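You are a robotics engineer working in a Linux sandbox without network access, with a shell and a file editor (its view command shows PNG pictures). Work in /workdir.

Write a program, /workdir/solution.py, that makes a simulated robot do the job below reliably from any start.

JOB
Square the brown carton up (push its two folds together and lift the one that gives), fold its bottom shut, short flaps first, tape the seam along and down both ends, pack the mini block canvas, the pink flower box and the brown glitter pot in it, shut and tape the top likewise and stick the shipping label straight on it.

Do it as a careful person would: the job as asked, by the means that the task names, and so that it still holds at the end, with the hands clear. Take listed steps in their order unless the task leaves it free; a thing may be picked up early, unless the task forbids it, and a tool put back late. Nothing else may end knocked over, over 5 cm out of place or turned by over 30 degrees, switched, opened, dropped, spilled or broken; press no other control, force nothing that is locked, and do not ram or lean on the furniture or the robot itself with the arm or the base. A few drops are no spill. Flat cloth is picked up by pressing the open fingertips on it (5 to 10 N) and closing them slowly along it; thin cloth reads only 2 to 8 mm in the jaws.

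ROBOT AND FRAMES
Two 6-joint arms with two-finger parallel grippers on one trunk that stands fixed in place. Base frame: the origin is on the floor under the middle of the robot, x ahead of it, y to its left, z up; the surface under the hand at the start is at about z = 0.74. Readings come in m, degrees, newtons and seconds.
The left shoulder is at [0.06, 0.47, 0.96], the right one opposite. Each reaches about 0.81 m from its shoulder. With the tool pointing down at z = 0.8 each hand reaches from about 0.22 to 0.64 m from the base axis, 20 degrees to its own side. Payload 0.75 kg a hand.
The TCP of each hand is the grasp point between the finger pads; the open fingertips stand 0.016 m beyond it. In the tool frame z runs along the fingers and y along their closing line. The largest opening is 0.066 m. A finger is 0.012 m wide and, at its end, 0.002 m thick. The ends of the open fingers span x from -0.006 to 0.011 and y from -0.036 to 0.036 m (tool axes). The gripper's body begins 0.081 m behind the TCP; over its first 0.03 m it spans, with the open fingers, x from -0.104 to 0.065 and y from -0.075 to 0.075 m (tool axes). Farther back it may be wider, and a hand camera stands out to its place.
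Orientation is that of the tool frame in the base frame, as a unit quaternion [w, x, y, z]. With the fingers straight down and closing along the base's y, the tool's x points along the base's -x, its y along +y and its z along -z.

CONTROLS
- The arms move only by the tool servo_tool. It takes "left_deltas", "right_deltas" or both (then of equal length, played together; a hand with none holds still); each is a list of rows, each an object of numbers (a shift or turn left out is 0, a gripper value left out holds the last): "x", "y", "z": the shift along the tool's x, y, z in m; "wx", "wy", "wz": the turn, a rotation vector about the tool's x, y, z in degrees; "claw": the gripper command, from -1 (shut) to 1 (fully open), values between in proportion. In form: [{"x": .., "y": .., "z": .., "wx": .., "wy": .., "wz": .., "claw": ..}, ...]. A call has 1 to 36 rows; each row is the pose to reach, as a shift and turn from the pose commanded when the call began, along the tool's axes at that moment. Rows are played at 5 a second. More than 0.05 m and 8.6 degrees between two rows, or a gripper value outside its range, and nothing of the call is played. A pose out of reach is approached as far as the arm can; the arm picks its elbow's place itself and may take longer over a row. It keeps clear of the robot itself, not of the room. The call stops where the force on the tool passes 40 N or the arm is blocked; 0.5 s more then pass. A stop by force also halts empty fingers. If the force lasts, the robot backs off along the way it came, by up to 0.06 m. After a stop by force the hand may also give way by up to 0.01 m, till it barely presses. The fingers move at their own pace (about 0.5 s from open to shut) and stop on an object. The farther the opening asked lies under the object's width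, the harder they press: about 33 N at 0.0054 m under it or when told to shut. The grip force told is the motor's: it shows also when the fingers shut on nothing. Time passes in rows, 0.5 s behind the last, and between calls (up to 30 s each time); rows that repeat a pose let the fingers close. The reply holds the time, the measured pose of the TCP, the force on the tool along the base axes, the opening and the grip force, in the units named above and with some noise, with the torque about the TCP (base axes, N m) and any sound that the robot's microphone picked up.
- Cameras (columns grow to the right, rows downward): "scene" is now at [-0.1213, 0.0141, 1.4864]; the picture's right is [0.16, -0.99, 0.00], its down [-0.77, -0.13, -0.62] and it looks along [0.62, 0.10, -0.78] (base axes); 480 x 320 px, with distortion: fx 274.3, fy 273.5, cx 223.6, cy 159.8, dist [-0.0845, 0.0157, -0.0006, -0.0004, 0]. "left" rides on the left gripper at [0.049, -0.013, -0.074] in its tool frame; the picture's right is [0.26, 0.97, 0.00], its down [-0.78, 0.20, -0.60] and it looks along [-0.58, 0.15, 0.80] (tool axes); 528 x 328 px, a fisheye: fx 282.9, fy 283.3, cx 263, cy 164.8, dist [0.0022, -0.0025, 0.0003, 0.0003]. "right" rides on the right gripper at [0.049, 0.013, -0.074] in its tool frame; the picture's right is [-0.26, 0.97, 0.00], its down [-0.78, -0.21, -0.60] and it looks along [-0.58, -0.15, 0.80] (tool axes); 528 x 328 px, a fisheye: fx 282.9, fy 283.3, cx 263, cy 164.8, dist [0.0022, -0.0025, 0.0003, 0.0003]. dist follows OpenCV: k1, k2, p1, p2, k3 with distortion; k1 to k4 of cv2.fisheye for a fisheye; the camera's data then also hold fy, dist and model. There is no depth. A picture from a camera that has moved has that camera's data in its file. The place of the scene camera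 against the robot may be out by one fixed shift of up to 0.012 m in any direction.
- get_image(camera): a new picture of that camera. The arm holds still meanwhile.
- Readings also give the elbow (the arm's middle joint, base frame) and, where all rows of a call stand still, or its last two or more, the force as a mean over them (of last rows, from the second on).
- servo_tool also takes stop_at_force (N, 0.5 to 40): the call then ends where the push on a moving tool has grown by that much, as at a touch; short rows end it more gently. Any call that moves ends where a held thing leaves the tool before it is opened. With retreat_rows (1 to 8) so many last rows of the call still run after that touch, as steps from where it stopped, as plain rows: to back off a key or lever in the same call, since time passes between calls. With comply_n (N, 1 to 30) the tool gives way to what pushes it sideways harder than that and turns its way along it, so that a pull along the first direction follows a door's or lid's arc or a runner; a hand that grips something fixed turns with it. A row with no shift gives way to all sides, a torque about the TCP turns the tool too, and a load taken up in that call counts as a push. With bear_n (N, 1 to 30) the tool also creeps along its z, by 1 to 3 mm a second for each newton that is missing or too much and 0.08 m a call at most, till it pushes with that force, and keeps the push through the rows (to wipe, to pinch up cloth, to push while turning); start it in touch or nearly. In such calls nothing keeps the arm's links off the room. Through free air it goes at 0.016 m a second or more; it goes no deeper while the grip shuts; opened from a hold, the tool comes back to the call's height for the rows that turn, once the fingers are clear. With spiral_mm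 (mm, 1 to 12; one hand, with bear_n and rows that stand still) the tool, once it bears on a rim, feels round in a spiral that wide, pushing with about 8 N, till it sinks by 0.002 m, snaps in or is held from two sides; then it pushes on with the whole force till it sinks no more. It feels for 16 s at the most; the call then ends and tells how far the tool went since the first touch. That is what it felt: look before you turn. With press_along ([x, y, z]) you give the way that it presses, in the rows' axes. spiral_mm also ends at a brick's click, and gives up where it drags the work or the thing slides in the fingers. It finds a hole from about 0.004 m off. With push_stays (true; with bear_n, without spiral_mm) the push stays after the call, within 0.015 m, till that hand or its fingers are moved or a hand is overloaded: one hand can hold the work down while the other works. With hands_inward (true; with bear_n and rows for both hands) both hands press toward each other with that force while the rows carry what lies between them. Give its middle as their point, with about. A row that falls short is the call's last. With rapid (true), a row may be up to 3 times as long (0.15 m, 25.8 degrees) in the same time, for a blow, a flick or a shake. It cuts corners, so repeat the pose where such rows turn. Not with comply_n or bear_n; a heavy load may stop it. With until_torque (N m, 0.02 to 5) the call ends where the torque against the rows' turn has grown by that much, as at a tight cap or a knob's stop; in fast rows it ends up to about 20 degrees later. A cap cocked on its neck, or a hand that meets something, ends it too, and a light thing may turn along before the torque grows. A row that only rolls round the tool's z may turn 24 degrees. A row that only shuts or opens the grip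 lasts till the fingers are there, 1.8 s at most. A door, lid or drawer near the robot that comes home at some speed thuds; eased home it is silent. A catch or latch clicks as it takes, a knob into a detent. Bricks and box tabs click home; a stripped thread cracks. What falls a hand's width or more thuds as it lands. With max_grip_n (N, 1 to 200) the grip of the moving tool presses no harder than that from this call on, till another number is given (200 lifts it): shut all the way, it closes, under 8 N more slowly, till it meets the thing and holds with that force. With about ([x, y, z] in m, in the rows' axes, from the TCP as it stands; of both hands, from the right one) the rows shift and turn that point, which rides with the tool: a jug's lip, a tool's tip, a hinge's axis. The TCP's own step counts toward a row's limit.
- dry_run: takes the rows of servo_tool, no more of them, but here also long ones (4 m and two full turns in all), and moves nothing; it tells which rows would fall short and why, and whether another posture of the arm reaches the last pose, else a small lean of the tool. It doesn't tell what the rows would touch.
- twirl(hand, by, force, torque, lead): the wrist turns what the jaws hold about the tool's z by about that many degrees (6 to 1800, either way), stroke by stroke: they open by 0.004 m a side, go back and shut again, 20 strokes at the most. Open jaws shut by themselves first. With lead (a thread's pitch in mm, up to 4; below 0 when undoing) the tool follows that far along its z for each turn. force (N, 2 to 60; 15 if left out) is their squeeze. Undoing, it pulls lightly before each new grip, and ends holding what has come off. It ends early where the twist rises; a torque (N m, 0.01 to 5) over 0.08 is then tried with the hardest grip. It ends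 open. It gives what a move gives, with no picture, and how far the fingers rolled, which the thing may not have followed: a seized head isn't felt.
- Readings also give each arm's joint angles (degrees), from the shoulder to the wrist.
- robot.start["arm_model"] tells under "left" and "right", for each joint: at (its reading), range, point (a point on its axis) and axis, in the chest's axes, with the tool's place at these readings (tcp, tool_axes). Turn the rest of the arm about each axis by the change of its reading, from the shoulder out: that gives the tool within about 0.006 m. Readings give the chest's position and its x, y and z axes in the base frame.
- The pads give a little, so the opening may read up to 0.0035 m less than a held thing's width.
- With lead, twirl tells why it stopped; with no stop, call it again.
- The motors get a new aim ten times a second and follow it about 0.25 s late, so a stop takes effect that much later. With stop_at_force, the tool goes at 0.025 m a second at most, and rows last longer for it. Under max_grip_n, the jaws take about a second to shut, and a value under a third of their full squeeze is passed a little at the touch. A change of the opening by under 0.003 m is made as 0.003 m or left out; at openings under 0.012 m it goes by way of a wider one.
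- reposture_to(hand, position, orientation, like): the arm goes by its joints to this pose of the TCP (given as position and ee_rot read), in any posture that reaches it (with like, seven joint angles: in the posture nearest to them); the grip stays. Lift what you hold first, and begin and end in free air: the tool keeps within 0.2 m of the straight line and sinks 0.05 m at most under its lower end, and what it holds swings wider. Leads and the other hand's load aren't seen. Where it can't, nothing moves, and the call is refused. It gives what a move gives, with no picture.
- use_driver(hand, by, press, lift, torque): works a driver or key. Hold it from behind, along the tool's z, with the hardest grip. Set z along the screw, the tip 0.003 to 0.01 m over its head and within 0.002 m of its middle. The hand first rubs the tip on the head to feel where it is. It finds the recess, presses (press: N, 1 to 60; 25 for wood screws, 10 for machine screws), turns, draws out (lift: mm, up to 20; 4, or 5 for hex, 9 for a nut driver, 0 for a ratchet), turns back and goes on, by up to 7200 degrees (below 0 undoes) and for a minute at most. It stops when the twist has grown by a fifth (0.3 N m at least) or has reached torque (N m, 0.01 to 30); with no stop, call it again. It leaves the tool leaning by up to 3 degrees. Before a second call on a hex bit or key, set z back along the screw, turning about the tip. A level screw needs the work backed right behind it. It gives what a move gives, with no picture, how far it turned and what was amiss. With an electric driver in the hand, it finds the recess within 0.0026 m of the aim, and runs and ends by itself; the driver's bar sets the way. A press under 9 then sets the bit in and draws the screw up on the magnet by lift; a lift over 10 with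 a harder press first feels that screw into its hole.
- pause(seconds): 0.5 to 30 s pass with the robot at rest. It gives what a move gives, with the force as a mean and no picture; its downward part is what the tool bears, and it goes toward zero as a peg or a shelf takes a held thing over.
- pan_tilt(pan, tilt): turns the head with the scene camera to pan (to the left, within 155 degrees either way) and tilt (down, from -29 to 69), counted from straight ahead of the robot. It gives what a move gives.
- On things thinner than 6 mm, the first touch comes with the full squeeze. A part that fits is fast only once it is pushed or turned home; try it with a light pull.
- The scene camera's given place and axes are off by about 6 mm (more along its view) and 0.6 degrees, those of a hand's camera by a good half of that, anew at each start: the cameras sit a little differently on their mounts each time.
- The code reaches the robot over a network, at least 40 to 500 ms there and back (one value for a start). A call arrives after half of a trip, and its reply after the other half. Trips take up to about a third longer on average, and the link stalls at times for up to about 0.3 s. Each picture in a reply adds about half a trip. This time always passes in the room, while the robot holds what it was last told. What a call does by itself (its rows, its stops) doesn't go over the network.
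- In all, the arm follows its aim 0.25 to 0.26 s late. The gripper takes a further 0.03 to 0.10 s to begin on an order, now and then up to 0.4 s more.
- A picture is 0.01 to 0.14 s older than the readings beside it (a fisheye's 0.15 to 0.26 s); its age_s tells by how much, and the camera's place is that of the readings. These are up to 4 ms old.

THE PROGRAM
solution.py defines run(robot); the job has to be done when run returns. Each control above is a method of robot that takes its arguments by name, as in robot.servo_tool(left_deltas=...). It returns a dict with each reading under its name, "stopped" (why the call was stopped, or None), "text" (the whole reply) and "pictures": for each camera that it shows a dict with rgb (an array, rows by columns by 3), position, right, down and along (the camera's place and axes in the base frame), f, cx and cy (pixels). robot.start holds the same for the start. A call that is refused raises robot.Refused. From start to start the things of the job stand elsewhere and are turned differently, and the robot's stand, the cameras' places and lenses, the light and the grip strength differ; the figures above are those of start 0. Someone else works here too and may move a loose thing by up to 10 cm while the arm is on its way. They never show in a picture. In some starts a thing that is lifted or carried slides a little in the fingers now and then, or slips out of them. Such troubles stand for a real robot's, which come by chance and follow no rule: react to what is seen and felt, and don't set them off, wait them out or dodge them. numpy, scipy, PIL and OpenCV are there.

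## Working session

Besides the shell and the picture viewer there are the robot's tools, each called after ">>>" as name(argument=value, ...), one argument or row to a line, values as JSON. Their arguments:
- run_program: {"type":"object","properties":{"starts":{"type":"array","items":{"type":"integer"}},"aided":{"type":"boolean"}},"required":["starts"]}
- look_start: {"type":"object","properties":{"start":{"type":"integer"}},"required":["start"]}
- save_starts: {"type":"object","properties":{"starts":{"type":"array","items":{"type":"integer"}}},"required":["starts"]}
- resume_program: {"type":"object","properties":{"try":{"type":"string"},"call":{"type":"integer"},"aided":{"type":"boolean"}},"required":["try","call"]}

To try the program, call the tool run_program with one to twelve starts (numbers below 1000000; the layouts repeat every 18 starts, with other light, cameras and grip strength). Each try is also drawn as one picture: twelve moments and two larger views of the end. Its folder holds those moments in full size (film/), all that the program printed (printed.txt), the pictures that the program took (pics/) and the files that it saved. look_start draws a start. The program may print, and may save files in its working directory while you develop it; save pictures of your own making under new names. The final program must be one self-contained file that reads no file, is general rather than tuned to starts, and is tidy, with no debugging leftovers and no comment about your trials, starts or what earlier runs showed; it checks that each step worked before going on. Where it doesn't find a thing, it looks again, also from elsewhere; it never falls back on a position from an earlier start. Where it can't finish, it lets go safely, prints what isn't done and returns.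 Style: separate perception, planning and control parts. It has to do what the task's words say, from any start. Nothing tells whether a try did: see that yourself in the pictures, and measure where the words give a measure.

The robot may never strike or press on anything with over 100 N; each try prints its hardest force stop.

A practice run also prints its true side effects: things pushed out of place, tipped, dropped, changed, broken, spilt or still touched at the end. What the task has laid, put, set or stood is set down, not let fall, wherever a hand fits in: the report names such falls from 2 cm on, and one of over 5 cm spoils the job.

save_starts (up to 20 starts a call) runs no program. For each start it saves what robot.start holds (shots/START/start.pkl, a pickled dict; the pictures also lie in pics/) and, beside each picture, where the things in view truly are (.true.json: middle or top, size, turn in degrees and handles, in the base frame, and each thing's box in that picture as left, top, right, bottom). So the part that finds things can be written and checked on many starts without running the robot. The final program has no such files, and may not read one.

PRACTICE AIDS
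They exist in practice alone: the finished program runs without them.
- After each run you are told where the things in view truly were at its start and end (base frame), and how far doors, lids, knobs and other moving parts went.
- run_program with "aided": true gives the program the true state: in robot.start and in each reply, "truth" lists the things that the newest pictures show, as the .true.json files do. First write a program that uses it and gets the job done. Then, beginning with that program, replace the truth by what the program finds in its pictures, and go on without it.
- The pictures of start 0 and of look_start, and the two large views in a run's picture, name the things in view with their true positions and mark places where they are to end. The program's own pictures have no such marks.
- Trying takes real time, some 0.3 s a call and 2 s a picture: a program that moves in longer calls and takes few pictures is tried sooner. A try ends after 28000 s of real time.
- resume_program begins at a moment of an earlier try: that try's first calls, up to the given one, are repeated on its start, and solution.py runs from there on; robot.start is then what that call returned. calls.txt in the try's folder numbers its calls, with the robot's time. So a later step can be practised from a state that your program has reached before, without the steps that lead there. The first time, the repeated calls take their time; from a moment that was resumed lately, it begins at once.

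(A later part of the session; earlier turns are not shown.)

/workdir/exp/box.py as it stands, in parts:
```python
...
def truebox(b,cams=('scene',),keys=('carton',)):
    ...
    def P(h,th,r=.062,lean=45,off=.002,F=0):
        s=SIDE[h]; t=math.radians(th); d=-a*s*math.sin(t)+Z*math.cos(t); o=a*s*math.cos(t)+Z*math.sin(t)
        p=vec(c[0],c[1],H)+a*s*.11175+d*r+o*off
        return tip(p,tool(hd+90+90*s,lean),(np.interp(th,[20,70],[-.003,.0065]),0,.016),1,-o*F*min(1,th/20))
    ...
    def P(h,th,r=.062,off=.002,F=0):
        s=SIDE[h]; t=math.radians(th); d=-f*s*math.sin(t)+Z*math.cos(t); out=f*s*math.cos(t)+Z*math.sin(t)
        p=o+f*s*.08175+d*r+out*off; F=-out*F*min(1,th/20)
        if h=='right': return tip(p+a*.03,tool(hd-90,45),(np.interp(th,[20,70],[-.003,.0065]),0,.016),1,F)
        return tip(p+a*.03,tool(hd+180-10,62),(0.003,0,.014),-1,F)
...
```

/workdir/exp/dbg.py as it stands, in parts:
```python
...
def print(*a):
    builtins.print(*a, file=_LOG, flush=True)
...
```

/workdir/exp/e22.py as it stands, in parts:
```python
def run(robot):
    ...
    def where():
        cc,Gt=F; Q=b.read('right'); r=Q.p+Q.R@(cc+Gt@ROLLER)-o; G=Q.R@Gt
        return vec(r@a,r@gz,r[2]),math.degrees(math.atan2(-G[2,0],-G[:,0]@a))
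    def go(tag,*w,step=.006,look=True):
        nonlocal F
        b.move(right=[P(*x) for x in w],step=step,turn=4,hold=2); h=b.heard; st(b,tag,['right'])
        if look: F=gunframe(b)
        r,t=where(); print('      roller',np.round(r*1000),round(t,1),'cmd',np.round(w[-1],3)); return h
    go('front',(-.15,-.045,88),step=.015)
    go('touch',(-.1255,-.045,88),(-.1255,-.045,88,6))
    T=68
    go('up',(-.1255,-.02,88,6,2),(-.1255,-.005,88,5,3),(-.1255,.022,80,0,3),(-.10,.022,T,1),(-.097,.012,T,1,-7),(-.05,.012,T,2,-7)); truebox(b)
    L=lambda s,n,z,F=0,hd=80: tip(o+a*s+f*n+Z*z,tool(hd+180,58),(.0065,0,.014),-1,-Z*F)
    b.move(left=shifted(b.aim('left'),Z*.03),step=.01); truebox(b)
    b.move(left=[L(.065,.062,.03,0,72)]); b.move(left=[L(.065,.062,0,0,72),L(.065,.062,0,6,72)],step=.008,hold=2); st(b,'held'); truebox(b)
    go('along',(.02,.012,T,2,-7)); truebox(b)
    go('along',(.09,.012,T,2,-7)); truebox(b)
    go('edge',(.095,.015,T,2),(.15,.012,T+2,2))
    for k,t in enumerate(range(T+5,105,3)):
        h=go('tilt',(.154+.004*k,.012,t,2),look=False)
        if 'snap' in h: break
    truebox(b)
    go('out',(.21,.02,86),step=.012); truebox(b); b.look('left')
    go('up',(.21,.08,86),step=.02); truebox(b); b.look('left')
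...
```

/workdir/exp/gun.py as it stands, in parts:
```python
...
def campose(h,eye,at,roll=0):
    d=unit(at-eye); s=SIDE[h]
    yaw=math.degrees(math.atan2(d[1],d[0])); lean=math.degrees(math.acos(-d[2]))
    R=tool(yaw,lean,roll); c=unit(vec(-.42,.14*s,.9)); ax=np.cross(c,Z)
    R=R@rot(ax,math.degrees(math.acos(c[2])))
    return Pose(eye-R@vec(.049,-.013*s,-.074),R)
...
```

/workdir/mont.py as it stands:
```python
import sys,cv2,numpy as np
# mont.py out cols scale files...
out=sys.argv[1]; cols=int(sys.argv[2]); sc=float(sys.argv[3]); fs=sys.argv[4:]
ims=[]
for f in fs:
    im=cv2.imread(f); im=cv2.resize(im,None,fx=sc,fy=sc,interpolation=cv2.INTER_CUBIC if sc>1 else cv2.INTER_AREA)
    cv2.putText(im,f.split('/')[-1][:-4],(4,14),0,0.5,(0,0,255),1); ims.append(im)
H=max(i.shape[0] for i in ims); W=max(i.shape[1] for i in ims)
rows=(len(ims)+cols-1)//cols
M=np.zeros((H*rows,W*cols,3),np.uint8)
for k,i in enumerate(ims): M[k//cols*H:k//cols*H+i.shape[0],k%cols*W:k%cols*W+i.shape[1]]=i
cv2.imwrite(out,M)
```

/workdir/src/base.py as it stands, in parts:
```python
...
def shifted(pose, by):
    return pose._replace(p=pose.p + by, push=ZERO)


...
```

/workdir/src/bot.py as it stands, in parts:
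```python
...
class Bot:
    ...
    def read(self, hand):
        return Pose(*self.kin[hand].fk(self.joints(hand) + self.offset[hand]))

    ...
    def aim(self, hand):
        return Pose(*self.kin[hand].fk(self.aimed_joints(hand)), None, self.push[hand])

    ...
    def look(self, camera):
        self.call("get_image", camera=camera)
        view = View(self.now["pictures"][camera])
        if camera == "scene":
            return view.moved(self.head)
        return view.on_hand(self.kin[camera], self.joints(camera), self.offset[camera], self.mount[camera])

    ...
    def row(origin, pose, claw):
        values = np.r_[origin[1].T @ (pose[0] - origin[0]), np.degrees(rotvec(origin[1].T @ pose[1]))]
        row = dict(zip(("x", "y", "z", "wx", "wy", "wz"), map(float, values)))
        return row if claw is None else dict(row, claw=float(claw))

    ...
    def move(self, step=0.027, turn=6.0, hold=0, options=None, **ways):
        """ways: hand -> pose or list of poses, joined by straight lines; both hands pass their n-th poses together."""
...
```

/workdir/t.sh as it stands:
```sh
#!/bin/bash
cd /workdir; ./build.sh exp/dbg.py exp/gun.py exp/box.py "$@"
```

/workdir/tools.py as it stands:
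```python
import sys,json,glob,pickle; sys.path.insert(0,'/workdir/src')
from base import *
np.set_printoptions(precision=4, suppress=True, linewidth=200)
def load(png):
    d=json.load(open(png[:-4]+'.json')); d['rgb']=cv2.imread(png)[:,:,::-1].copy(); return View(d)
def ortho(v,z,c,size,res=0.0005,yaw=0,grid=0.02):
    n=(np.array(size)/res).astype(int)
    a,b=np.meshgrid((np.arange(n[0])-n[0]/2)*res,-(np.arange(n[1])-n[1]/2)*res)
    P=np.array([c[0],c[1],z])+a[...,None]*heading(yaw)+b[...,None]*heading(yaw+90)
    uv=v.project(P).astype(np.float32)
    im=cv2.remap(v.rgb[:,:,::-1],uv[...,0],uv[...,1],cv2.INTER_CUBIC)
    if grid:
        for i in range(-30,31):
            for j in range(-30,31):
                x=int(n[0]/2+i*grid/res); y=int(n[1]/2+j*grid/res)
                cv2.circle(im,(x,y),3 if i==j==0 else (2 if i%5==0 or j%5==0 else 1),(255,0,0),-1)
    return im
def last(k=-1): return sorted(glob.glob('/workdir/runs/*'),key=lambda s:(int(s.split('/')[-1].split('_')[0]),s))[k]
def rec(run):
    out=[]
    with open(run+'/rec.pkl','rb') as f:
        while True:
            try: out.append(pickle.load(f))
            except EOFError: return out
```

```bash
cd /workdir; R=runs/047_start9; cut -c1-200 $R/log.txt | grep -v "gun lean"; python3 mont.py v/a.png 3 1.15 $(ls $R/pics/*.png | grep -v right | tail -8 | sed -n '1,3p;6,8p')
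```

```text
    box [ 0.412 -0.146  0.876] a [-0.322  0.947  0.   ] u [-0.002 -0.001 -1.   ] res 0.0006  bBf=90 bw=90 fBf=90 ftf=-0 lBf=90 ltf=-0 lw=90 rBf=90 rw=90 []
[front] t=280.5 n=3 | r p[ 0.476 -0.311  1.075] e[-1. -0. -1.] r[ 0.6 -0.4  0.2] F[10.3  4.6 -4.2] g0.0217 
      roller [-149.   -3.  -45.] 88.4 cmd [-0.15  -0.045 88.   ]
[touch] t=283.2 n=5 | r p[ 0.466 -0.282  1.076] e[-2.  6.  1.] r[ 1.6 -0.6  1.3] F[ -5.1 -10.   -4.6] g0.0223 heard: rip
      roller [-117.   -1.  -43.] 89.3 cmd [-0.126 -0.045 88.     6.   ]
[up] t=292.7 n=8 | r p[ 0.421 -0.151  1.128] e[-2.  2. -0.] r[-1.9 -0.9  1.5] F[-1.3 -7.1  4.3] g0.0219 heard: rip, rip, ripheard: rip
      roller [-55.   2.  11.] 65.9 cmd [-0.05   0.012 68.     2.    -7.   ]
    box [ 0.415 -0.145  0.876] a [-0.324  0.946  0.   ] u [-0.004 -0.001 -1.   ] res 0.0005  bBf=90 bw=90 fBf=90 ftf=-3 lBf=90 ltf=-0 lw=90 rBf=90 []
    box [ 0.415 -0.145  0.876] a [-0.324  0.946  0.   ] u [-0.004 -0.001 -1.   ] res 0.0005  bBf=90 bw=90 fBf=90 ftf=-3 lBf=90 ltf=-0 lw=90 rBf=90 []
[held] t=299.4 n=14 | l p[ 0.454 -0.057  0.952] e[ 1. -0.  4.] r[-0.3 -0.2 -0.9] F[-3.6  3.1 16.7] g0.0 | r p[ 0.421 -0.151  1.128] e[-2.  2. -0.] r[-1.9 -0.9  1.4] F[-1.6 -6.2  5. ] g0.0219 
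    box [ 0.415 -0.145  0.876] a [-0.324  0.946  0.   ] u [-0.004 -0.001 -1.   ] res 0.0005  bBf=90 bw=90 fBf=90 ftf=-3 lBf=90 ltf=-0 lw=90 rBf=90 []
[along] t=303.2 n=16 | r p[ 0.398 -0.084  1.129] e[-3.  2. -2.] r[-1.  -0.6  1.4] F[-1.2 -4.7  5.5] g0.0219 heard: rip, rip
      roller [19.  2. 11.] 66.9 cmd [ 0.02   0.012 68.     2.    -7.   ]
    box [ 0.421 -0.143  0.875] a [-0.325  0.946  0.001] u [-0.008 -0.002 -1.   ] res 0.0006  bBf=90 bw=90 fBf=90 ftf=-6 lBf=90 ltf=-0 lw=90 []
[along] t=307.2 n=19 | r p[ 0.375 -0.018  1.129] e[-2.  2. -2.] r[-0.6 -0.4  0.9] F[-2.2 -9.7  2.5] g0.0219 heard: rip
      roller [90.  4. 11.] 67.2 cmd [ 0.09   0.012 68.     2.    -7.   ]
    box [ 0.421 -0.143  0.875] a [-0.323  0.946  0.   ] u [-0.007 -0.002 -1.   ] res 0.0006  bBf=90 bw=90 fBf=90 ftf=-6 lBf=90 ltf=-0 lw=90 []
[edge] t=311.2 n=22 | r p[0.352 0.035 1.13 ] e[-9.  5. -2.] r[2.7 0.4 1. ] F[ -2.4 -15.6  -8.7] g0.0217 heard: snap
      roller [168.   5.   8.] 72.7 cmd [ 0.15   0.012 70.     2.   ]
[tilt] t=313.0 n=24 | r p[0.354 0.029 1.131] e[-8.  6. -3.] r[2.1 0.5 0.7] F[ 3.9 20.1 -0.4] g0.0217 
      roller [169.   4.   8.] 75.2 cmd [ 0.154  0.012 73.     2.   ]
[tilt] t=314.3 n=25 | r p[0.357 0.023 1.133] e[-7.  6. -3.] r[2.1 0.2 1. ] F[ 4.3 18.6 -2.1] g0.0217 
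      roller [173.   3.   9.] 78.1 cmd [ 0.158  0.012 76.     2.   ]
[tilt] t=315.6 n=26 | r p[0.359 0.018 1.134] e[-7.  7. -2.] r[2.3 0.6 0.9] F[ 5.2 18.  -1.1] g0.0217 
      roller [178.   3.  10.] 81.3 cmd [ 0.162  0.012 79.     2.   ]
[tilt] t=316.9 n=27 | r p[0.361 0.012 1.133] e[-7.  6. -2.] r[2.5 0.6 0.9] F[ 3.1 15.9 -2.8] g0.0217 
      roller [182.   4.  10.] 84.6 cmd [ 0.166  0.012 82.     2.   ]
[tilt] t=318.2 n=28 | r p[0.362 0.006 1.133] e[-8.  5. -2.] r[2.5 0.8 0.8] F[ 4.8 16.5 -3.1] g0.0217 
      roller [186.   6.  11.] 87.6 cmd [ 0.17   0.012 85.     2.   ]
[tilt] t=319.6 n=29 | r p[0.364 0.    1.131] e[-8.  5. -3.] r[2.4 0.8 1. ] F[ 4.3 17.1 -2.1] g0.0217 
      roller [190.   6.  10.] 90.5 cmd [ 0.174  0.012 88.     2.   ]
[tilt] t=320.9 n=30 | r p[ 0.365 -0.004  1.129] e[-9.  7. -3.] r[2.2 0.9 0.9] F[ 5.2 15.9 -1.7] g0.0217 
      roller [194.   7.  10.] 93.3 cmd [ 0.178  0.012 91.     2.   ]
[tilt] t=322.4 n=31 | r p[ 0.366 -0.008  1.127] e[-9.  7. -3.] r[2.3 0.6 0.9] F[ 5.4 15.6 -1.6] g0.0217 
      roller [199.   6.  12.] 96.4 cmd [ 0.182  0.012 94.     2.   ]
[tilt] t=323.9 n=32 | r p[ 0.37  -0.014  1.126] e[-7.  7. -2.] r[2.  0.7 0.8] F[ 6.  14.8 -1.6] g0.0217 
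      roller [201.   5.  13.] 99.1 cmd [ 0.186  0.012 97.     2.   ]
[tilt] t=325.4 n=33 | r p[ 0.371 -0.019  1.121] e[-8.  7. -3.] r[2.1 0.6 0.9] F[ 4.8 16.  -1.3] g0.0217 
      roller [206.   6.  12.] 102.2 cmd [  0.19    0.012 100.      2.   ]
[tilt] t=326.9 n=34 | r p[ 0.373 -0.026  1.118] e[-7.  5. -2.] r[2.  0.8 1.1] F[ 5.2 14.6 -1.8] g0.0217 
      roller [208.   7.  12.] 105.1 cmd [  0.194   0.012 103.      2.   ]
    box [ 0.422 -0.142  0.875] a [-0.324  0.946  0.   ] u [-0.012 -0.004 -1.   ] res 0.0007  bBf=90 bw=90 fBf=90 ftf=-4 lBf=90 ltf=-0 lw=90 []
[out] t=329.7 n=36 | r p[0.356 0.034 1.142] e[-2. -1. -1.] r[ 0.5 -0.  -0.1] F[ -3.6 -15.1  -9.5] g0.0217 
      roller [211.   3.  19.] 86.4 cmd [ 0.21  0.02 86.  ]
    box [ 0.422 -0.142  0.875] a [-0.324  0.946  0.001] u [-0.012 -0.003 -1.   ] res 0.0006  bBf=90 bw=90 fBf=90 ftf=-4 lBf=90 ltf=-0 lw=90 rBf=90 rw=90 []
[up] t=332.4 n=40 | r p[0.356 0.034 1.202] e[-2. -1. -2.] r[ 0.6 -0.3  0.2] F[ -3.6 -15.7 -12.7] g0.0217 
      roller [212.  -1.  79.] 86.5 cmd [ 0.21  0.08 86.  ]
    box [ 0.422 -0.142  0.875] a [-0.325  0.946 -0.001] u [-0.011 -0.005 -1.   ] res 0.0007  bBf=90 bw=90 fBf=90 ftf=-4 lBf=90 ltf=-0 lw=90 rtf=0 []
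    box [ 0.422 -0.142  0.875] a [-0.324  0.946 -0.001] u [-0.01  -0.005 -1.   ] res 0.0007  bBf=90 bw=90 fBf=90 ftf=-4 lBf=90 ltf=-0 lw=90 rtf=0 []
    box [ 0.411 -0.146  0.876] a [-0.322  0.947 -0.002] u [-0.001 -0.002 -1.   ] res 0.0008  bBf=90 bw=90 fBf=90 ftf=-0 lBf=90 ltf=-0 lw=90 rtf=0 []
```

View /workdir/v/a.png

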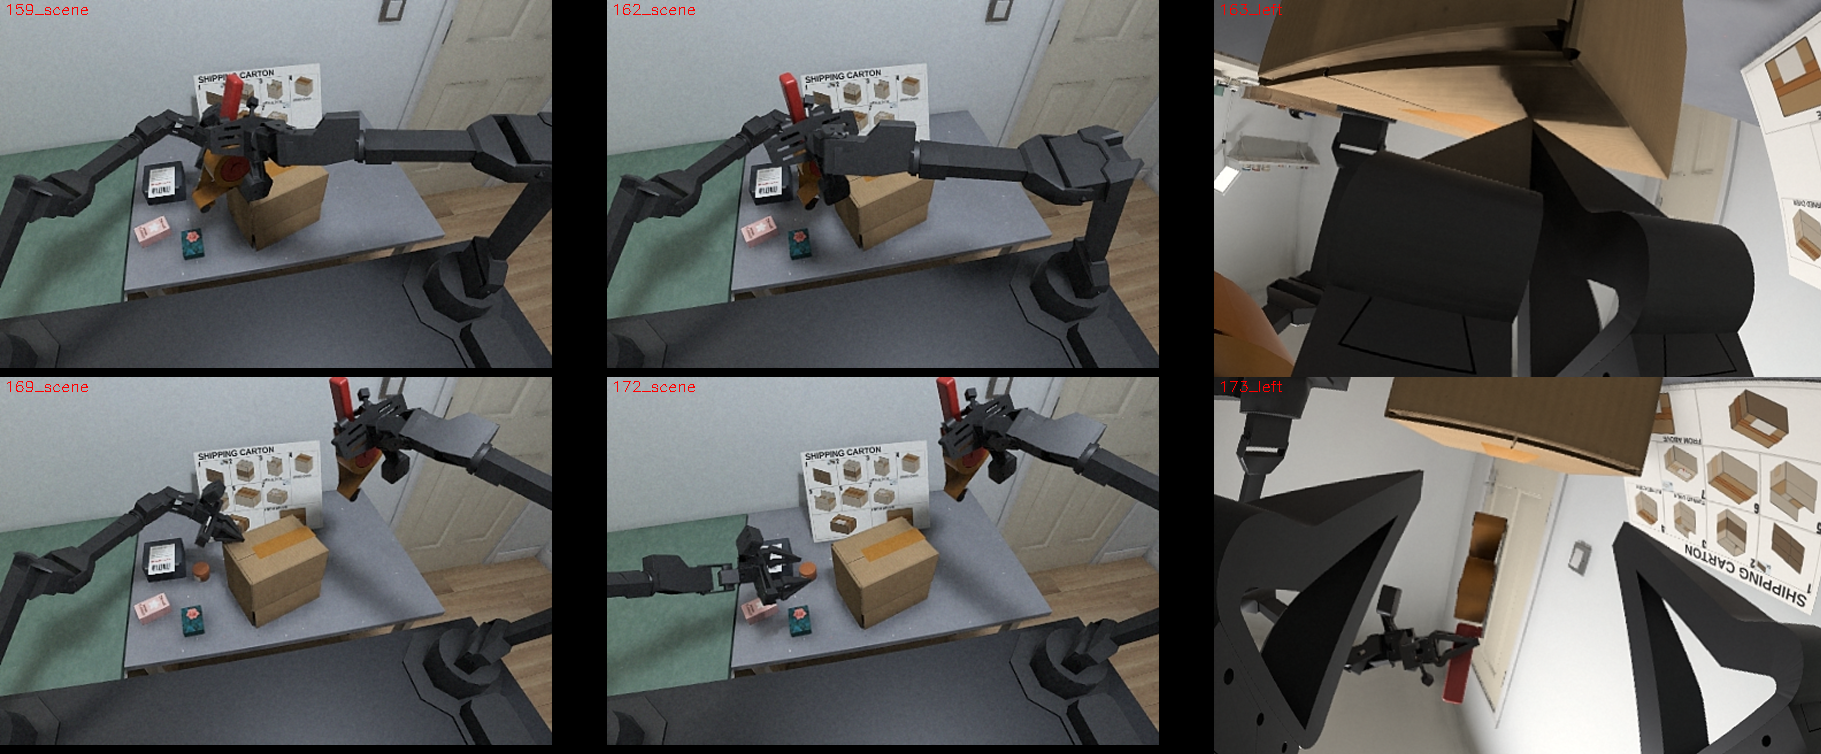

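```bash
cd /workdir; python3 - <<'EOF'
from tools import *
ims=[]
for r,f,c in (('046','170_scene',(.412,-.146)),('047','172_scene',(.411,-.146)),('045',None,(.43,-.14))):
    p=f'runs/{r}_start9/pics/{f}.png' if f else sorted(glob.glob(f'runs/{r}_start9/pics/*scene.png'))[-7]
    ims.append(ortho(load(p),.9345,c,(.36,.2),res=.0004,yaw=-71,grid=.02))
cv2.imwrite('v/a.png',np.vstack([np.hstack(ims[:2]),np.hstack([ims[2],ims[2]*0])]))
for r in ('046','047'):
    for n,k,o in rec(f'runs/{r}_start9'):
        if n=='servo_tool' and 'snap' in o['text']:
            print(r,o['text'][:1200]); print([ {a:round(v,4) for a,v in row.items()} for row in k['right_deltas'][:4]])
EOF
```

```text
046 time: 304.6
left_position: [0.4418, -0.0502, 0.9401]
left_ee_rot: [0.303, 0.697, 0.542, -0.359]
left_ft_force: [6.5, -5.1, 18.0]
left_mean force: [6.43, -4.5, 16.89]
left_ft_torque: [-0.06, 0.16, -0.19]
left_finger_gap: 0.0
left_finger_force: 22.0
left_joint angles: [40.7, 46.3, 0.0, 57.6, 58.3, 58.5, -88.2]
left_elbow: [0.2559, 0.3019, 1.1241]
right_position: [0.3967, -0.0688, 1.1346]
right_ee_rot: [-0.072, 0.826, 0.146, 0.539]
right_ft_force: [-1.7, -7.0, 5.0]
right_mean force: [-1.86, -7.59, 4.79]
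right_ft_torque: [0.16, 0.11, 0.25]
right_finger_gap: 0.0217
right_finger_force: 33.5
right_joint angles: [64.8, 4.8, 0.0, 92.4, 116.0, -48.0, 75.1]
right_elbow: [0.0958, -0.3931, 1.254]
right joints allow a turn about the tool's z of: [100.0, -250.0]
chest position: [-0.0003, -0.0002, 0.9601]
chest axes: [[1.0, 0.0, 0.0003], [0.0, 1.0, 0.0], [-0.0003, 0.0, 1.0]]
head pan, tilt: [-10.1, 48.0]
heard: snap
[{'x': 0.0002, 'y': -0.0059, 'z': -0.0001, 'wx': 0.0212, 'wy': 0.1056, 'wz': -0.0084}, {'x': 0.0003, 'y': -0.0119, 'z': -0.0002, 'wx': 0.0416, 'wy': 0.2122, 'wz': -0.017}, {'x': 0.0005, 'y': -0.0178, 'z': -0.0004, 'wx': 0.0613, 'wy': 0.3199, 'wz': -0.0257}, {'x': 0.0007, 'y': -0.0237, 'z': -0.0005, 'wx': 0.0804, 'wy': 0.4285, 'wz': -0.0345}]
047 time: 311.2
left_position: [0.4477, -0.0589, 0.9395]
left_ee_rot: [0.274, 0.733, 0.495, -0.378]
left_ft_force: [-1.7, 2.1, 17.3]
left_mean force: [-3.03, 2.37, 16.42]
left_ft_torque: [-0.15, 0.04, -0.06]
left_finger_gap: 0.0
left_finger_force: 22.3
left_joint angles: [40.1, 56.0, 0.0, 39.1, 55.3, 70.6, -84.7]
left_elbow: [0.276, 0.2879, 1.0789]
right_position: [0.3554, 0.0391, 1.1293]
right_ee_rot: [0.007, 0.807, 0.205, 0.554]
right_ft_force: [-2.4, -15.6, -8.7]
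right_mean force: [-2.96, -14.81, -8.42]
right_ft_torque: [0.25, -0.16, 0.22]
right_finger_gap: 0.0217
right_finger_force: 33.3
right_joint angles: [76.0, 25.0, 0.0, 65.0, 115.1, -64.9, 63.7]
right_elbow: [0.104, -0.2951, 1.2071]
right joints allow a turn about the tool's z of: [110.0, -230.0]
chest position: [-0.0002, -0.0002, 0.9601]
chest axes: [[1.0, 0.0, 0.0002], [0.0, 1.0, 0.0], [-0.0002, 0.0, 1.0]]
head pan, tilt: [-10.1, 48.0]
heard: snap
[{'x': 0.0074, 'y': 0.0012, 'z': -0.003, 'wx': -0.037, 'wy': 1.2617, 'wz': 0.0224}, {'x': 0.0142, 'y': 0.0022, 'z': -0.0061, 'wx': -0.0069, 'wy': 2.3756, 'wz': 0.1403}, {'x': 0.021, 'y': 0.0033, 'z': -0.0094, 'wx': 0.0111, 'wy': 3.4935, 'wz': 0.2035}, {'x': 0.0218, 'y': -0.0018, 'z': -0.01, 'wx': 0.1178, 'wy': 3.353, 'wz': 0.4471}]
```

View /workdir/v/a.png

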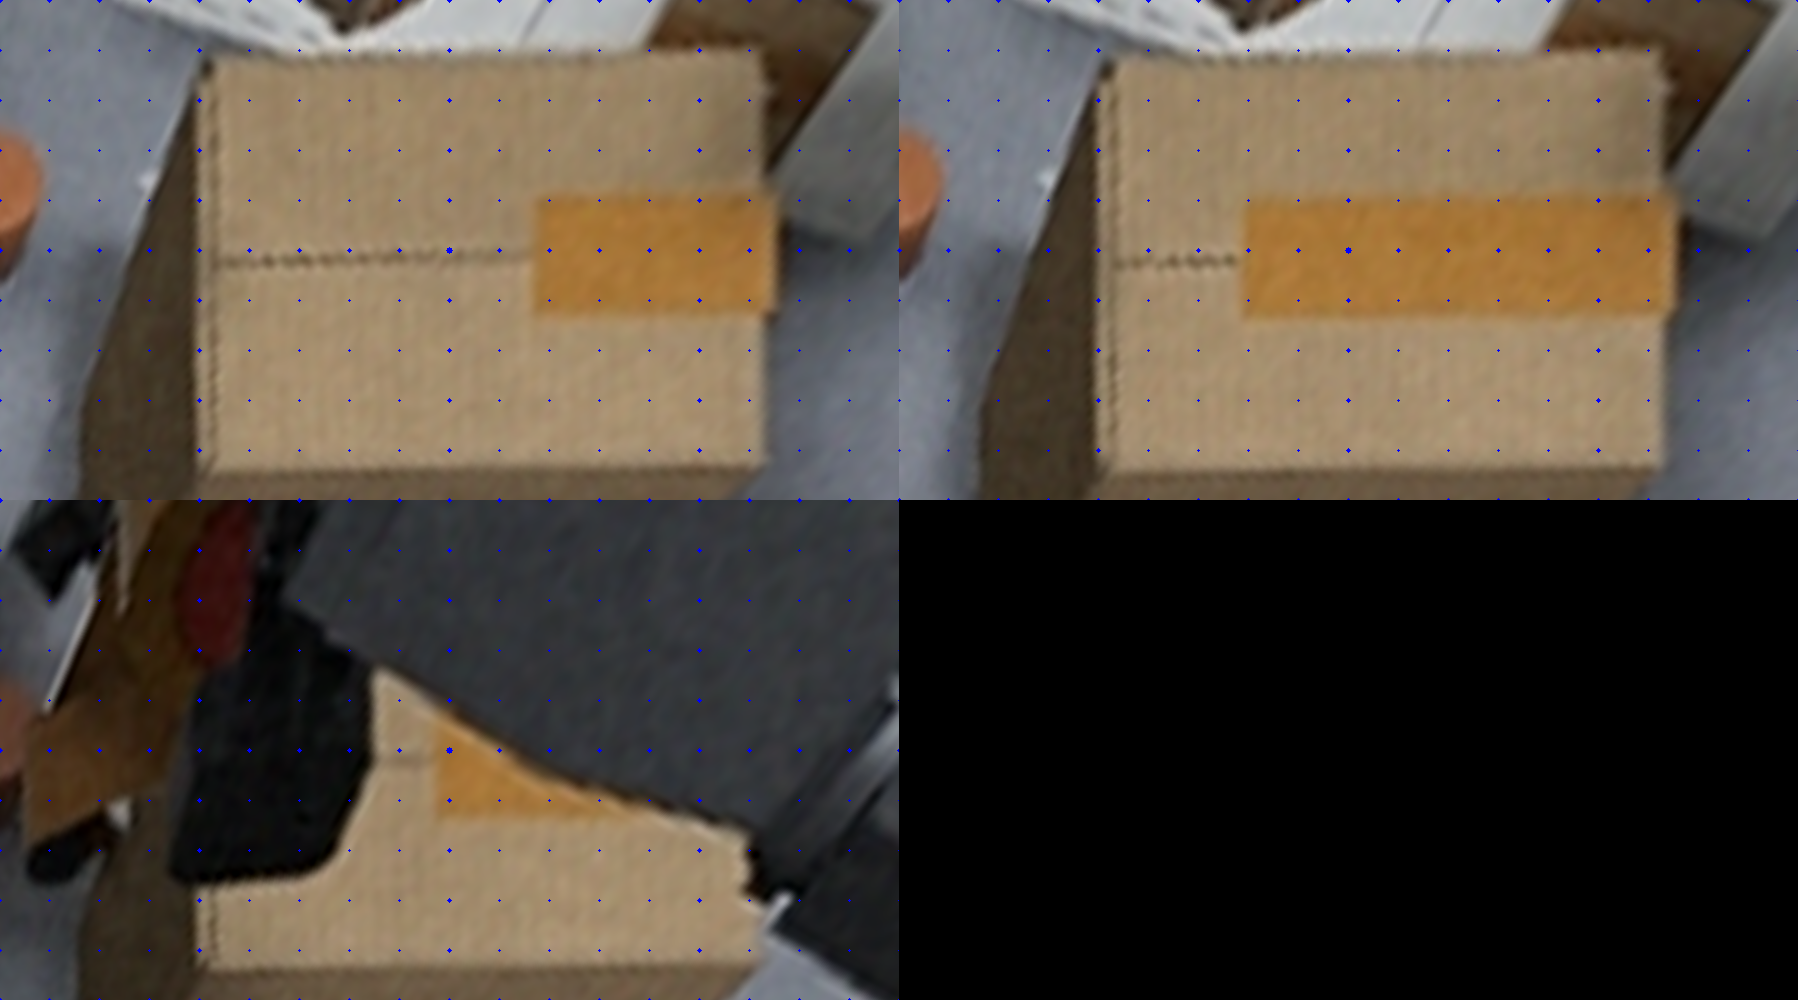

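```bash
cd /workdir; python3 - <<'EOF'
s=open('exp/e22.py').read()
i=s.index("    L=lambda s,n,z")
s=s[:i]+'''    b.move(left=shifted(b.aim('left'),Z*.03+a*.06),step=.02)
    V=lambda s: campose('left',o+a*(s+.07)+gz*.2+Z*.02,o+a*s+Z*.02)
    b.move(left=[shifted(b.aim('left'),a*.05+gz*.1),V(0.0)._replace(claw=1)]); b.look('left')
    for s in np.arange(-.04,.10,.008):
        h=go('along',(s,.012,T,2,-7),look=False); b.look('left')
        if 'snap' in h: break
    go('up',(s,.06,T)); b.look('left'); truebox(b)
'''
open('exp/e23.py','w').write(s.replace('T=68','T=80'))
EOF
./t.sh exp/e23.py; python3 sim.py runs/043_start9 2>&1| tail -1
```

```text
ok 49 s
```

>>> resume_program(
  try="043_start9",
  call=96,
  aided=true,
)

```text
start 9: the program ran to its end; ended at 332 s after 53 calls; force stops 0; side effects: tape gun is still touched; picture: runs/048_start9/film.png
truly, at the start (base frame, m): brown carton middle [0.435, -0.09, 0.742], turned -90.0 degrees; mini block canvas middle [0.35, 0.1, 0.757], turned -87.0 degrees; brown carton inside top [0.385, -0.09, 0.823], turned -90.0 degrees; pink flower box middle [0.408, 0.21, 0.757], turned -159.0 degrees; brown glitter pot middle [0.517, 0.065, 0.76], turned 143.0 degrees; shipping label middle [0.545, 0.175, 0.815], turned -90.0 degrees; label feeder middle [0.571, 0.175, 0.777], turned -90.0 degrees; brown carton left bottom flap middle [0.343, -0.06, 0.748], turned to 0.0 degrees (shut 90.0, open 0.0); brown carton back bottom flap middle [0.339, -0.25, 0.751], turned to 0.0 degrees (shut 90.0, open 0.0); brown carton front bottom flap middle [0.339, -0.09, 0.742], turned to 0.0 degrees (shut 90.0, open 0.0); brown carton left wall middle [0.435, -0.06, 0.748], turned to 2.0 degrees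 (shut 90.0, open 0.0); brown carton back wall middle [0.435, -0.25, 0.751], turned to 178.0 degrees (shut 90.0, open 0.0); brown carton left top flap middle [0.527, -0.06, 0.748], turned to 0.0 degrees (shut 90.0, open 0.0); brown carton front top flap middle [0.531, -0.09, 0.742], turned to 0.0 degrees (shut 90.0, open 0.0); brown carton back top flap middle [0.531, -0.25, 0.751], turned to 0.0 degrees (shut 90.0, open 0.0)
truly, at the end (base frame, m): brown carton middle [0.335, -0.172, 0.876], turned -71.0 degrees; mini block canvas middle [0.35, 0.1, 0.757], turned -87.0 degrees; brown carton inside top [0.412, -0.145, 0.926], turned -71.0 degrees; pink flower box middle [0.408, 0.21, 0.757], turned -159.0 degrees; brown glitter pot middle [0.517, 0.065, 0.76], turned 143.0 degrees; shipping label middle [0.545, 0.175, 0.815], turned -90.0 degrees; red tape gun middle [0.387, -0.078, 1.135], turned -79.0 degrees; brown carton left bottom flap middle [0.389, -0.078, 0.928], turned to 90.4 degrees (shut 90.0, open 0.0); brown carton left wall middle [0.376, -0.04, 0.876], turned to 89.7 degrees (shut 90.0, open 0.0); brown carton front bottom flap middle [0.373, -0.159, 0.932], turned to 90.3 degrees (shut 90.0, open 0.0); brown carton left top flap middle [0.375, -0.04, 0.784], turned to -0.0 degrees (shut 90.0, open 0.0); brown carton back bottom flap middle [0.451, -0.133, 0.932], turned to 90.3 degrees (shut 90.0, open 0.0); brown carton front top flap middle [0.334, -0.172, 0.78], turned to -0.2 degrees (shut 90.0, open 0.0); brown carton back wall middle [0.489, -0.119, 0.876], turned to 90.3 degrees (shut 90.0, open 0.0); label feeder middle [0.571, 0.175, 0.777], turned -90.0 degrees
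truly, parts that move: brown carton left bottom flap turns from 90 (shut) to 0 (open) degrees: 0 at the start, 0 to 90.4 on the way, 90.4 at the end; brown carton back bottom flap turns from 90 (shut) to 0 (open) degrees: 0 at the start, 0 to 90.3 on the way, 90.3 at the end; brown carton front bottom flap turns from 90 (shut) to 0 (open) degrees: 0 at the start, 0 to 90.3 on the way, 90.3 at the end; brown carton left wall turns from 90 (shut) to 0 (open) degrees: 2 at the start, 2 to 89.7 on the way, 89.7 at the end; brown carton back wall turns from 90 (shut) to 0 (open) degrees: 178 at the start, 90.3 to 178 on the way, 90.3 at the end; brown carton left top flap turns from 90 (shut) to 0 (open) degrees: 0 at the start, 0 to 0 on the way, -0 at the end; brown carton front top flap turns from 90 (shut) to 0 (open) degrees: 0 at the start, -4.1 to 0 on the way, -0.2 at the end; brown carton back top flap turns from 90 (shut) to 0 (open) degrees: 0 at the start, 0 to 0 on the way, 0 at the end
```

```bash
cd /workdir; R=runs/048_start9; cut -c1-200 $R/log.txt | grep -v "gun lean" | tail -40; python3 - <<'EOF'
import cv2,glob,numpy as np
fs=sorted(glob.glob('runs/048_start9/pics/*left.png'))[-19:]
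print(len(fs))
ims=[cv2.imread(f)[::-1,::-1] for f in fs]
cv2.imwrite('v/b.png',ims[5])
ims=[x[40:240,90:450] for x in ims]
while len(ims)%5: ims.append(ims[0]*0)
cv2.imwrite('v/a.png',np.vstack([np.hstack(ims[i:i+5]) for i in range(0,len(ims),5)]))
EOF
```

```text
    box [ 0.418 -0.144  0.876] a [-0.324  0.946  0.001] u [-0.007 -0.002 -1.   ] res 0.0006  bBf=90 bw=90 fBf=90 ftf=-4 lBf=90 ltf=-0 lw=90 rBf=90 rw=90 []
[along] t=297.5 n=14 | r p[ 0.431 -0.178  1.136] e[-2.  5. -0.] r[ 1.  -0.4  0.4] F[ 2.2 -1.3  9. ] g0.0217 heard: rip
      roller [-32.  -2.  12.] 80.9 cmd [-0.04   0.012 80.     2.    -7.   ]
[along] t=299.3 n=16 | r p[ 0.429 -0.172  1.136] e[-2.  3. -0.] r[ 0.7 -0.6  0.6] F[-1.6 -6.3  5.6] g0.0217 
      roller [-28.  -2.  12.] 80.5 cmd [-0.032  0.012 80.     2.    -7.   ]
[along] t=301.1 n=18 | r p[ 0.425 -0.165  1.136] e[-3.  3. -0.] r[ 0.7 -0.5  0.5] F[-2.9 -5.3  4.3] g0.0217 
      roller [-19.  -0.  12.] 80.5 cmd [-0.024  0.012 80.     2.    -7.   ]
[along] t=302.9 n=20 | r p[ 0.423 -0.158  1.136] e[-2.  2. -0.] r[ 0.7 -0.4  0.7] F[-2.8 -5.6  4.4] g0.0217 heard: rip
      roller [-12.  -1.  11.] 80.5 cmd [-0.016  0.012 80.     2.    -7.   ]
[along] t=304.7 n=22 | r p[ 0.421 -0.15   1.136] e[-2.  2. -0.] r[ 0.3 -0.7  0.7] F[-2.3 -6.   4.1] g0.0217 
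      roller [-5. -1. 12.] 80.1 cmd [-0.008  0.012 80.     2.    -7.   ]
[along] t=306.4 n=24 | r p[ 0.419 -0.143  1.136] e[-1.  2. -0.] r[ 0.5 -0.7  0.8] F[-2.5 -7.1  5.8] g0.0217 heard: rip
      roller [ 3. -2. 12.] 80.2 cmd [ 0.     0.012 80.     2.    -7.   ]
[along] t=308.2 n=26 | r p[ 0.416 -0.135  1.136] e[-2.  2. -0.] r[ 0.5 -0.7  0.7] F[-2.3 -7.9  5.8] g0.0217 
      roller [12. -2. 12.] 80.3 cmd [ 0.008  0.012 80.     2.    -7.   ]
[along] t=309.9 n=28 | r p[ 0.413 -0.127  1.136] e[-2.  2. -0.] r[ 0.6 -0.7  0.7] F[-1.3 -6.8  5.6] g0.0217 heard: rip
      roller [20. -2. 12.] 80.4 cmd [ 0.016  0.012 80.     2.    -7.   ]
[along] t=311.7 n=30 | r p[ 0.41  -0.121  1.136] e[-2.  1. -0.] r[ 0.6 -0.7  0.8] F[-1.6 -7.   6.2] g0.0217 
      roller [27. -1. 12.] 80.3 cmd [ 0.024  0.012 80.     2.    -7.   ]
[along] t=313.5 n=32 | r p[ 0.408 -0.114  1.136] e[-2.  1.  0.] r[ 0.8 -0.7  0.8] F[-2.6 -6.6  6.2] g0.0217 
      roller [35. -1. 12.] 80.5 cmd [ 0.032  0.012 80.     2.    -7.   ]
[along] t=315.3 n=34 | r p[ 0.405 -0.105  1.136] e[-3.  2. -0.] r[ 0.8 -0.8  0.6] F[-1.3 -7.9  6. ] g0.0217 heard: rip
      roller [44. -1. 12.] 80.5 cmd [ 0.04   0.012 80.     2.    -7.   ]
[along] t=317.1 n=36 | r p[ 0.401 -0.096  1.136] e[-3.  3.  0.] r[ 0.6 -0.8  0.8] F[-1.5 -6.6  5.5] g0.0217 
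      roller [53. -1. 12.] 80.4 cmd [ 0.048  0.012 80.     2.    -7.   ]
[along] t=318.9 n=38 | r p[ 0.4   -0.089  1.136] e[-2.  3. -0.] r[ 0.7 -0.8  0.8] F[-2.5 -7.3  4.9] g0.0217 heard: rip
      roller [61. -2. 12.] 80.4 cmd [ 0.056  0.012 80.     2.    -7.   ]
[along] t=320.6 n=40 | r p[ 0.398 -0.082  1.136] e[-2.  2.  0.] r[ 0.7 -0.9  0.8] F[-0.6 -7.7  6.5] g0.0216 
      roller [68. -3. 12.] 80.4 cmd [ 0.064  0.012 80.     2.    -7.   ]
[along] t=322.4 n=42 | r p[ 0.395 -0.075  1.136] e[-2.  1. -0.] r[ 0.8 -0.7  0.5] F[-2.2 -7.2  4.7] g0.0216 heard: rip
      roller [75. -2. 12.] 80.6 cmd [ 0.072  0.012 80.     2.    -7.   ]
[along] t=324.4 n=44 | r p[ 0.393 -0.067  1.136] e[-2.  2.  0.] r[ 0.8 -0.5  0.5] F[-1.7 -8.3  3.4] g0.0216 
      roller [84. -1. 12.] 80.6 cmd [ 0.08   0.012 80.     2.    -7.   ]
[along] t=326.1 n=46 | r p[ 0.39  -0.059  1.136] e[-2.  2. -0.] r[ 0.6 -0.6  0.6] F[-2.6 -8.1  3.8] g0.0216 
      roller [92. -1. 12.] 80.4 cmd [ 0.088  0.012 80.     2.    -7.   ]
[along] t=328.1 n=48 | r p[ 0.386 -0.051  1.136] e[-3.  2.  0.] r[ 0.6 -0.6  0.6] F[-1.4 -8.5  4.4] g0.0216 heard: rip
      roller [101.  -0.  12.] 80.4 cmd [ 0.096  0.012 80.     2.    -7.   ]
[up] t=331.1 n=50 | r p[ 0.388 -0.052  1.178] e[-2.  2. -6.] r[0.3 0.1 0.5] F[-0.8 -2.  -9.9] g0.0216 
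      roller [99.  4. 54.] 80.4 cmd [ 0.096  0.06  80.   ]
    box [ 0.412 -0.146  0.876] a [-0.324  0.946  0.001] u [-0.002  0.    -1.   ] res 0.0006  bBf=90 bw=90 fBf=90 ftf=-0 lBf=90 ltf=-0 lw=90 []
19
```

View /workdir/v/a.png

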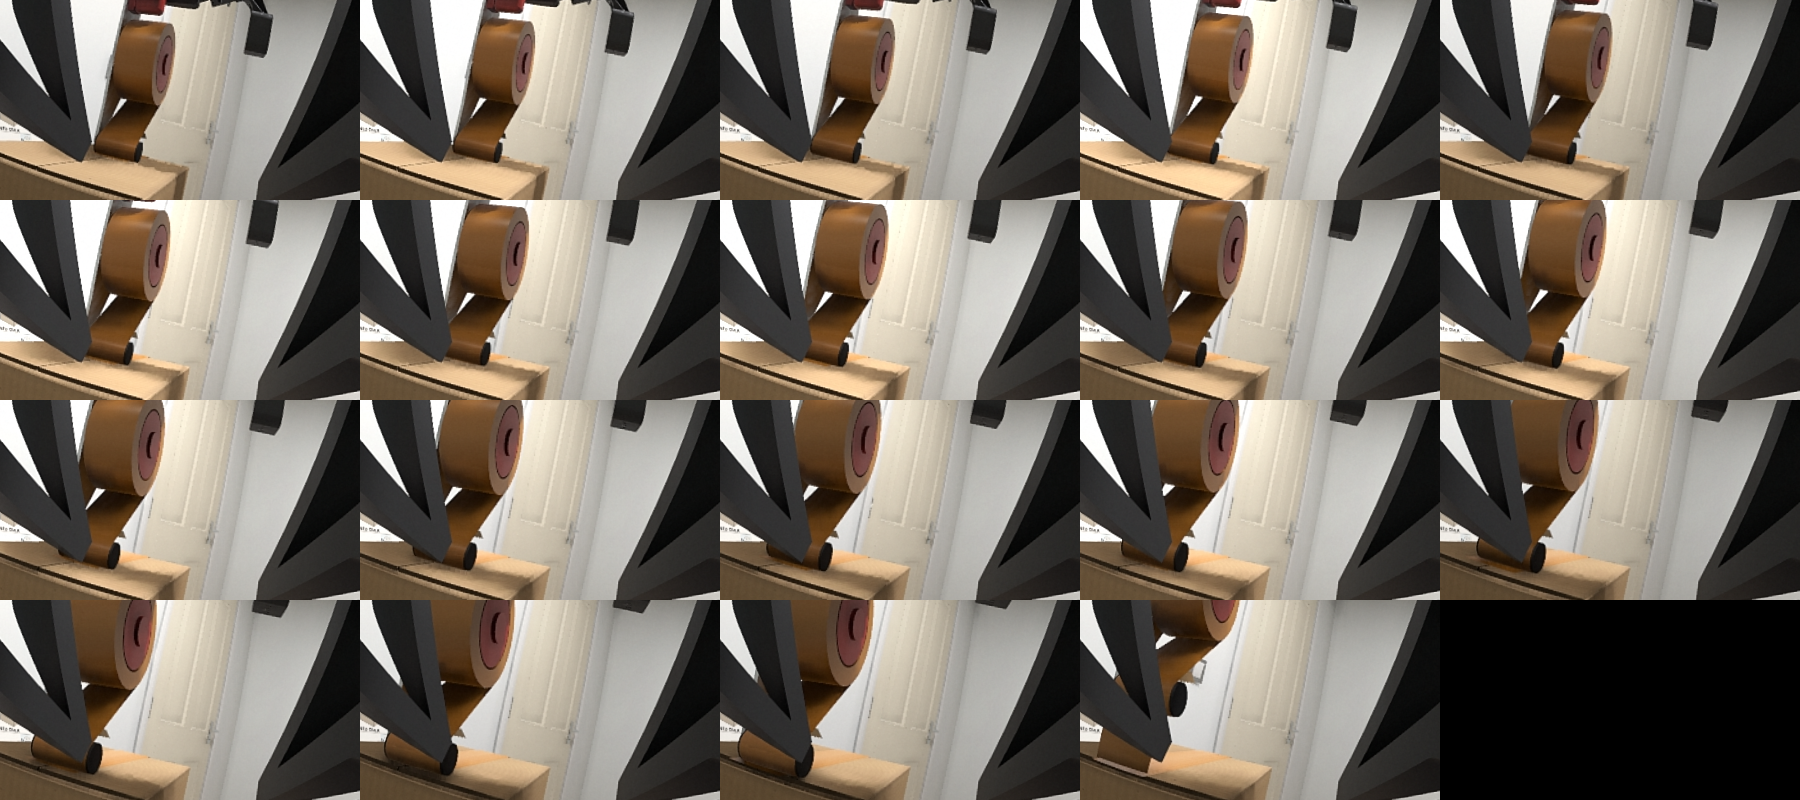

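```bash
cd /workdir; python3 - <<'EOF'
s=open('exp/e22.py').read()
i=s.index("    go('along',(.02")
s=s[:i]+'''    r0,_=where()
    go('lift',(r0[0],.02,T,0,0),(r0[0]+.005,.06,T,0,2),look=False)
    for R,ph in [(.07,70),(.08,55),(.088,45),(.096,38),(.104,32),(.112,27),(.12,22),(.128,17),(.136,13),(.144,9),(.152,5),(.16,2)]:
        c,s=math.cos(math.radians(ph)),math.sin(math.radians(ph))
        h=go('span',(r0[0]+R*c,.012+R*s,T,2*c,2*s),look=False); r,t=where()
        print('      rel',round(t-math.degrees(math.atan2(r[2]-.012,r[0]-r0[0])),1))
        if 'snap' in h: break
        if ph in(45,22,9): truebox(b)
    truebox(b); b.look('left')
    b.move(right=[P(.05,.1,83),P(-.2,.1,65)]); truebox(b); b.look('left')
'''
open('exp/e24.py','w').write(s.replace('T=68','T=80'))
EOF
./t.sh exp/e24.py; python3 sim.py runs/043_start9 2>&1| tail -1
```

```text
ok 47 s
```

>>> resume_program(
  try="043_start9",
  call=96,
  aided=true,
)

```text
start 9: the program ran to its end; ended at 311 s after 24 calls; force stops 0; side effects: order carton back bottom is still touched; tape gun is still touched; picture: runs/049_start9/film.png
truly, at the start (base frame, m): brown carton middle [0.435, -0.09, 0.742], turned -90.0 degrees; mini block canvas middle [0.35, 0.1, 0.757], turned -87.0 degrees; brown carton inside top [0.385, -0.09, 0.823], turned -90.0 degrees; pink flower box middle [0.408, 0.21, 0.757], turned -159.0 degrees; brown glitter pot middle [0.517, 0.065, 0.76], turned 143.0 degrees; shipping label middle [0.545, 0.175, 0.815], turned -90.0 degrees; label feeder middle [0.571, 0.175, 0.777], turned -90.0 degrees; brown carton left bottom flap middle [0.343, -0.06, 0.748], turned to 0.0 degrees (shut 90.0, open 0.0); brown carton back bottom flap middle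 [0.339, -0.25, 0.751], turned to 0.0 degrees (shut 90.0, open 0.0); brown carton front bottom flap middle [0.339, -0.09, 0.742], turned to 0.0 degrees (shut 90.0, open 0.0); brown carton left wall middle [0.435, -0.06, 0.748], turned to 2.0 degrees (shut 90.0, open 0.0); brown carton back wall middle [0.435, -0.25, 0.751], turned to 178.0 degrees (shut 90.0, open 0.0); brown carton left top flap middle [0.527, -0.06, 0.748], turned to 0.0 degrees (shut 90.0, open 0.0); brown carton front top flap middle [0.531, -0.09, 0.742], turned to 0.0 degrees (shut 90.0, open 0.0); brown carton back top flap middle [0.531, -0.25, 0.751], turned to 0.0 degrees (shut 90.0, open 0.0)
truly, at the end (base frame, m): brown carton middle [0.342, -0.17, 0.876], turned -71.0 degrees; mini block canvas middle [0.35, 0.1, 0.757], turned -87.0 degrees; brown carton inside top [0.42, -0.143, 0.925], turned -71.0 degrees; pink flower box middle [0.408, 0.21, 0.757], turned -159.0 degrees; brown glitter pot middle [0.517, 0.065, 0.76], turned 143.0 degrees; shipping label middle [0.545, 0.175, 0.815], turned -90.0 degrees; brown carton left bottom flap middle [0.397, -0.076, 0.927], turned to 90.2 degrees (shut 90.0, open 0.0); brown carton back bottom flap middle [0.459, -0.13, 0.931], turned to 90.3 degrees (shut 90.0, open 0.0); red tape gun middle [0.476, -0.324, 1.175], turned -61.0 degrees; brown carton left wall middle [0.383, -0.037, 0.876], turned to 89.7 degrees (shut 90.0, open 0.0); brown carton back wall middle [0.497, -0.117, 0.875], turned to 90.3 degrees (shut 90.0, open 0.0); brown carton front bottom flap middle [0.381, -0.156, 0.931], turned to 90.3 degrees (shut 90.0, open 0.0); brown carton left top flap middle [0.382, -0.038, 0.783], turned to -0.0 degrees (shut 90.0, open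 0.0); brown carton back top flap middle [0.488, -0.12, 0.78], turned to 11.8 degrees (shut 90.0, open 0.0); brown carton front top flap middle [0.339, -0.171, 0.78], turned to -3.8 degrees (shut 90.0, open 0.0); brown carton right top flap middle [0.455, -0.249, 0.783], turned to 0.0 degrees (shut 90.0, open 0.0)
truly, parts that move: brown carton left bottom flap turns from 90 (shut) to 0 (open) degrees: 0 at the start, 0 to 90.3 on the way, 90.2 at the end; brown carton back bottom flap turns from 90 (shut) to 0 (open) degrees: 0 at the start, 0 to 90.3 on the way, 90.3 at the end; brown carton front bottom flap turns from 90 (shut) to 0 (open) degrees: 0 at the start, 0 to 90.3 on the way, 90.3 at the end; brown carton left wall turns from 90 (shut) to 0 (open) degrees: 2 at the start, 2 to 89.7 on the way, 89.7 at the end; brown carton back wall turns from 90 (shut) to 0 (open) degrees: 178 at the start, 90.3 to 178 on the way, 90.3 at the end; brown carton left top flap turns from 90 (shut) to 0 (open) degrees: 0 at the start, 0 to 0 on the way, -0 at the end; brown carton front top flap turns from 90 (shut) to 0 (open) degrees: 0 at the start, -4.4 to 0 on the way, -3.8 at the end; brown carton back top flap turns from 90 (shut) to 0 (open) degrees: 0 at the start, 0 to 11.8 on the way, 11.8 at the end
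```

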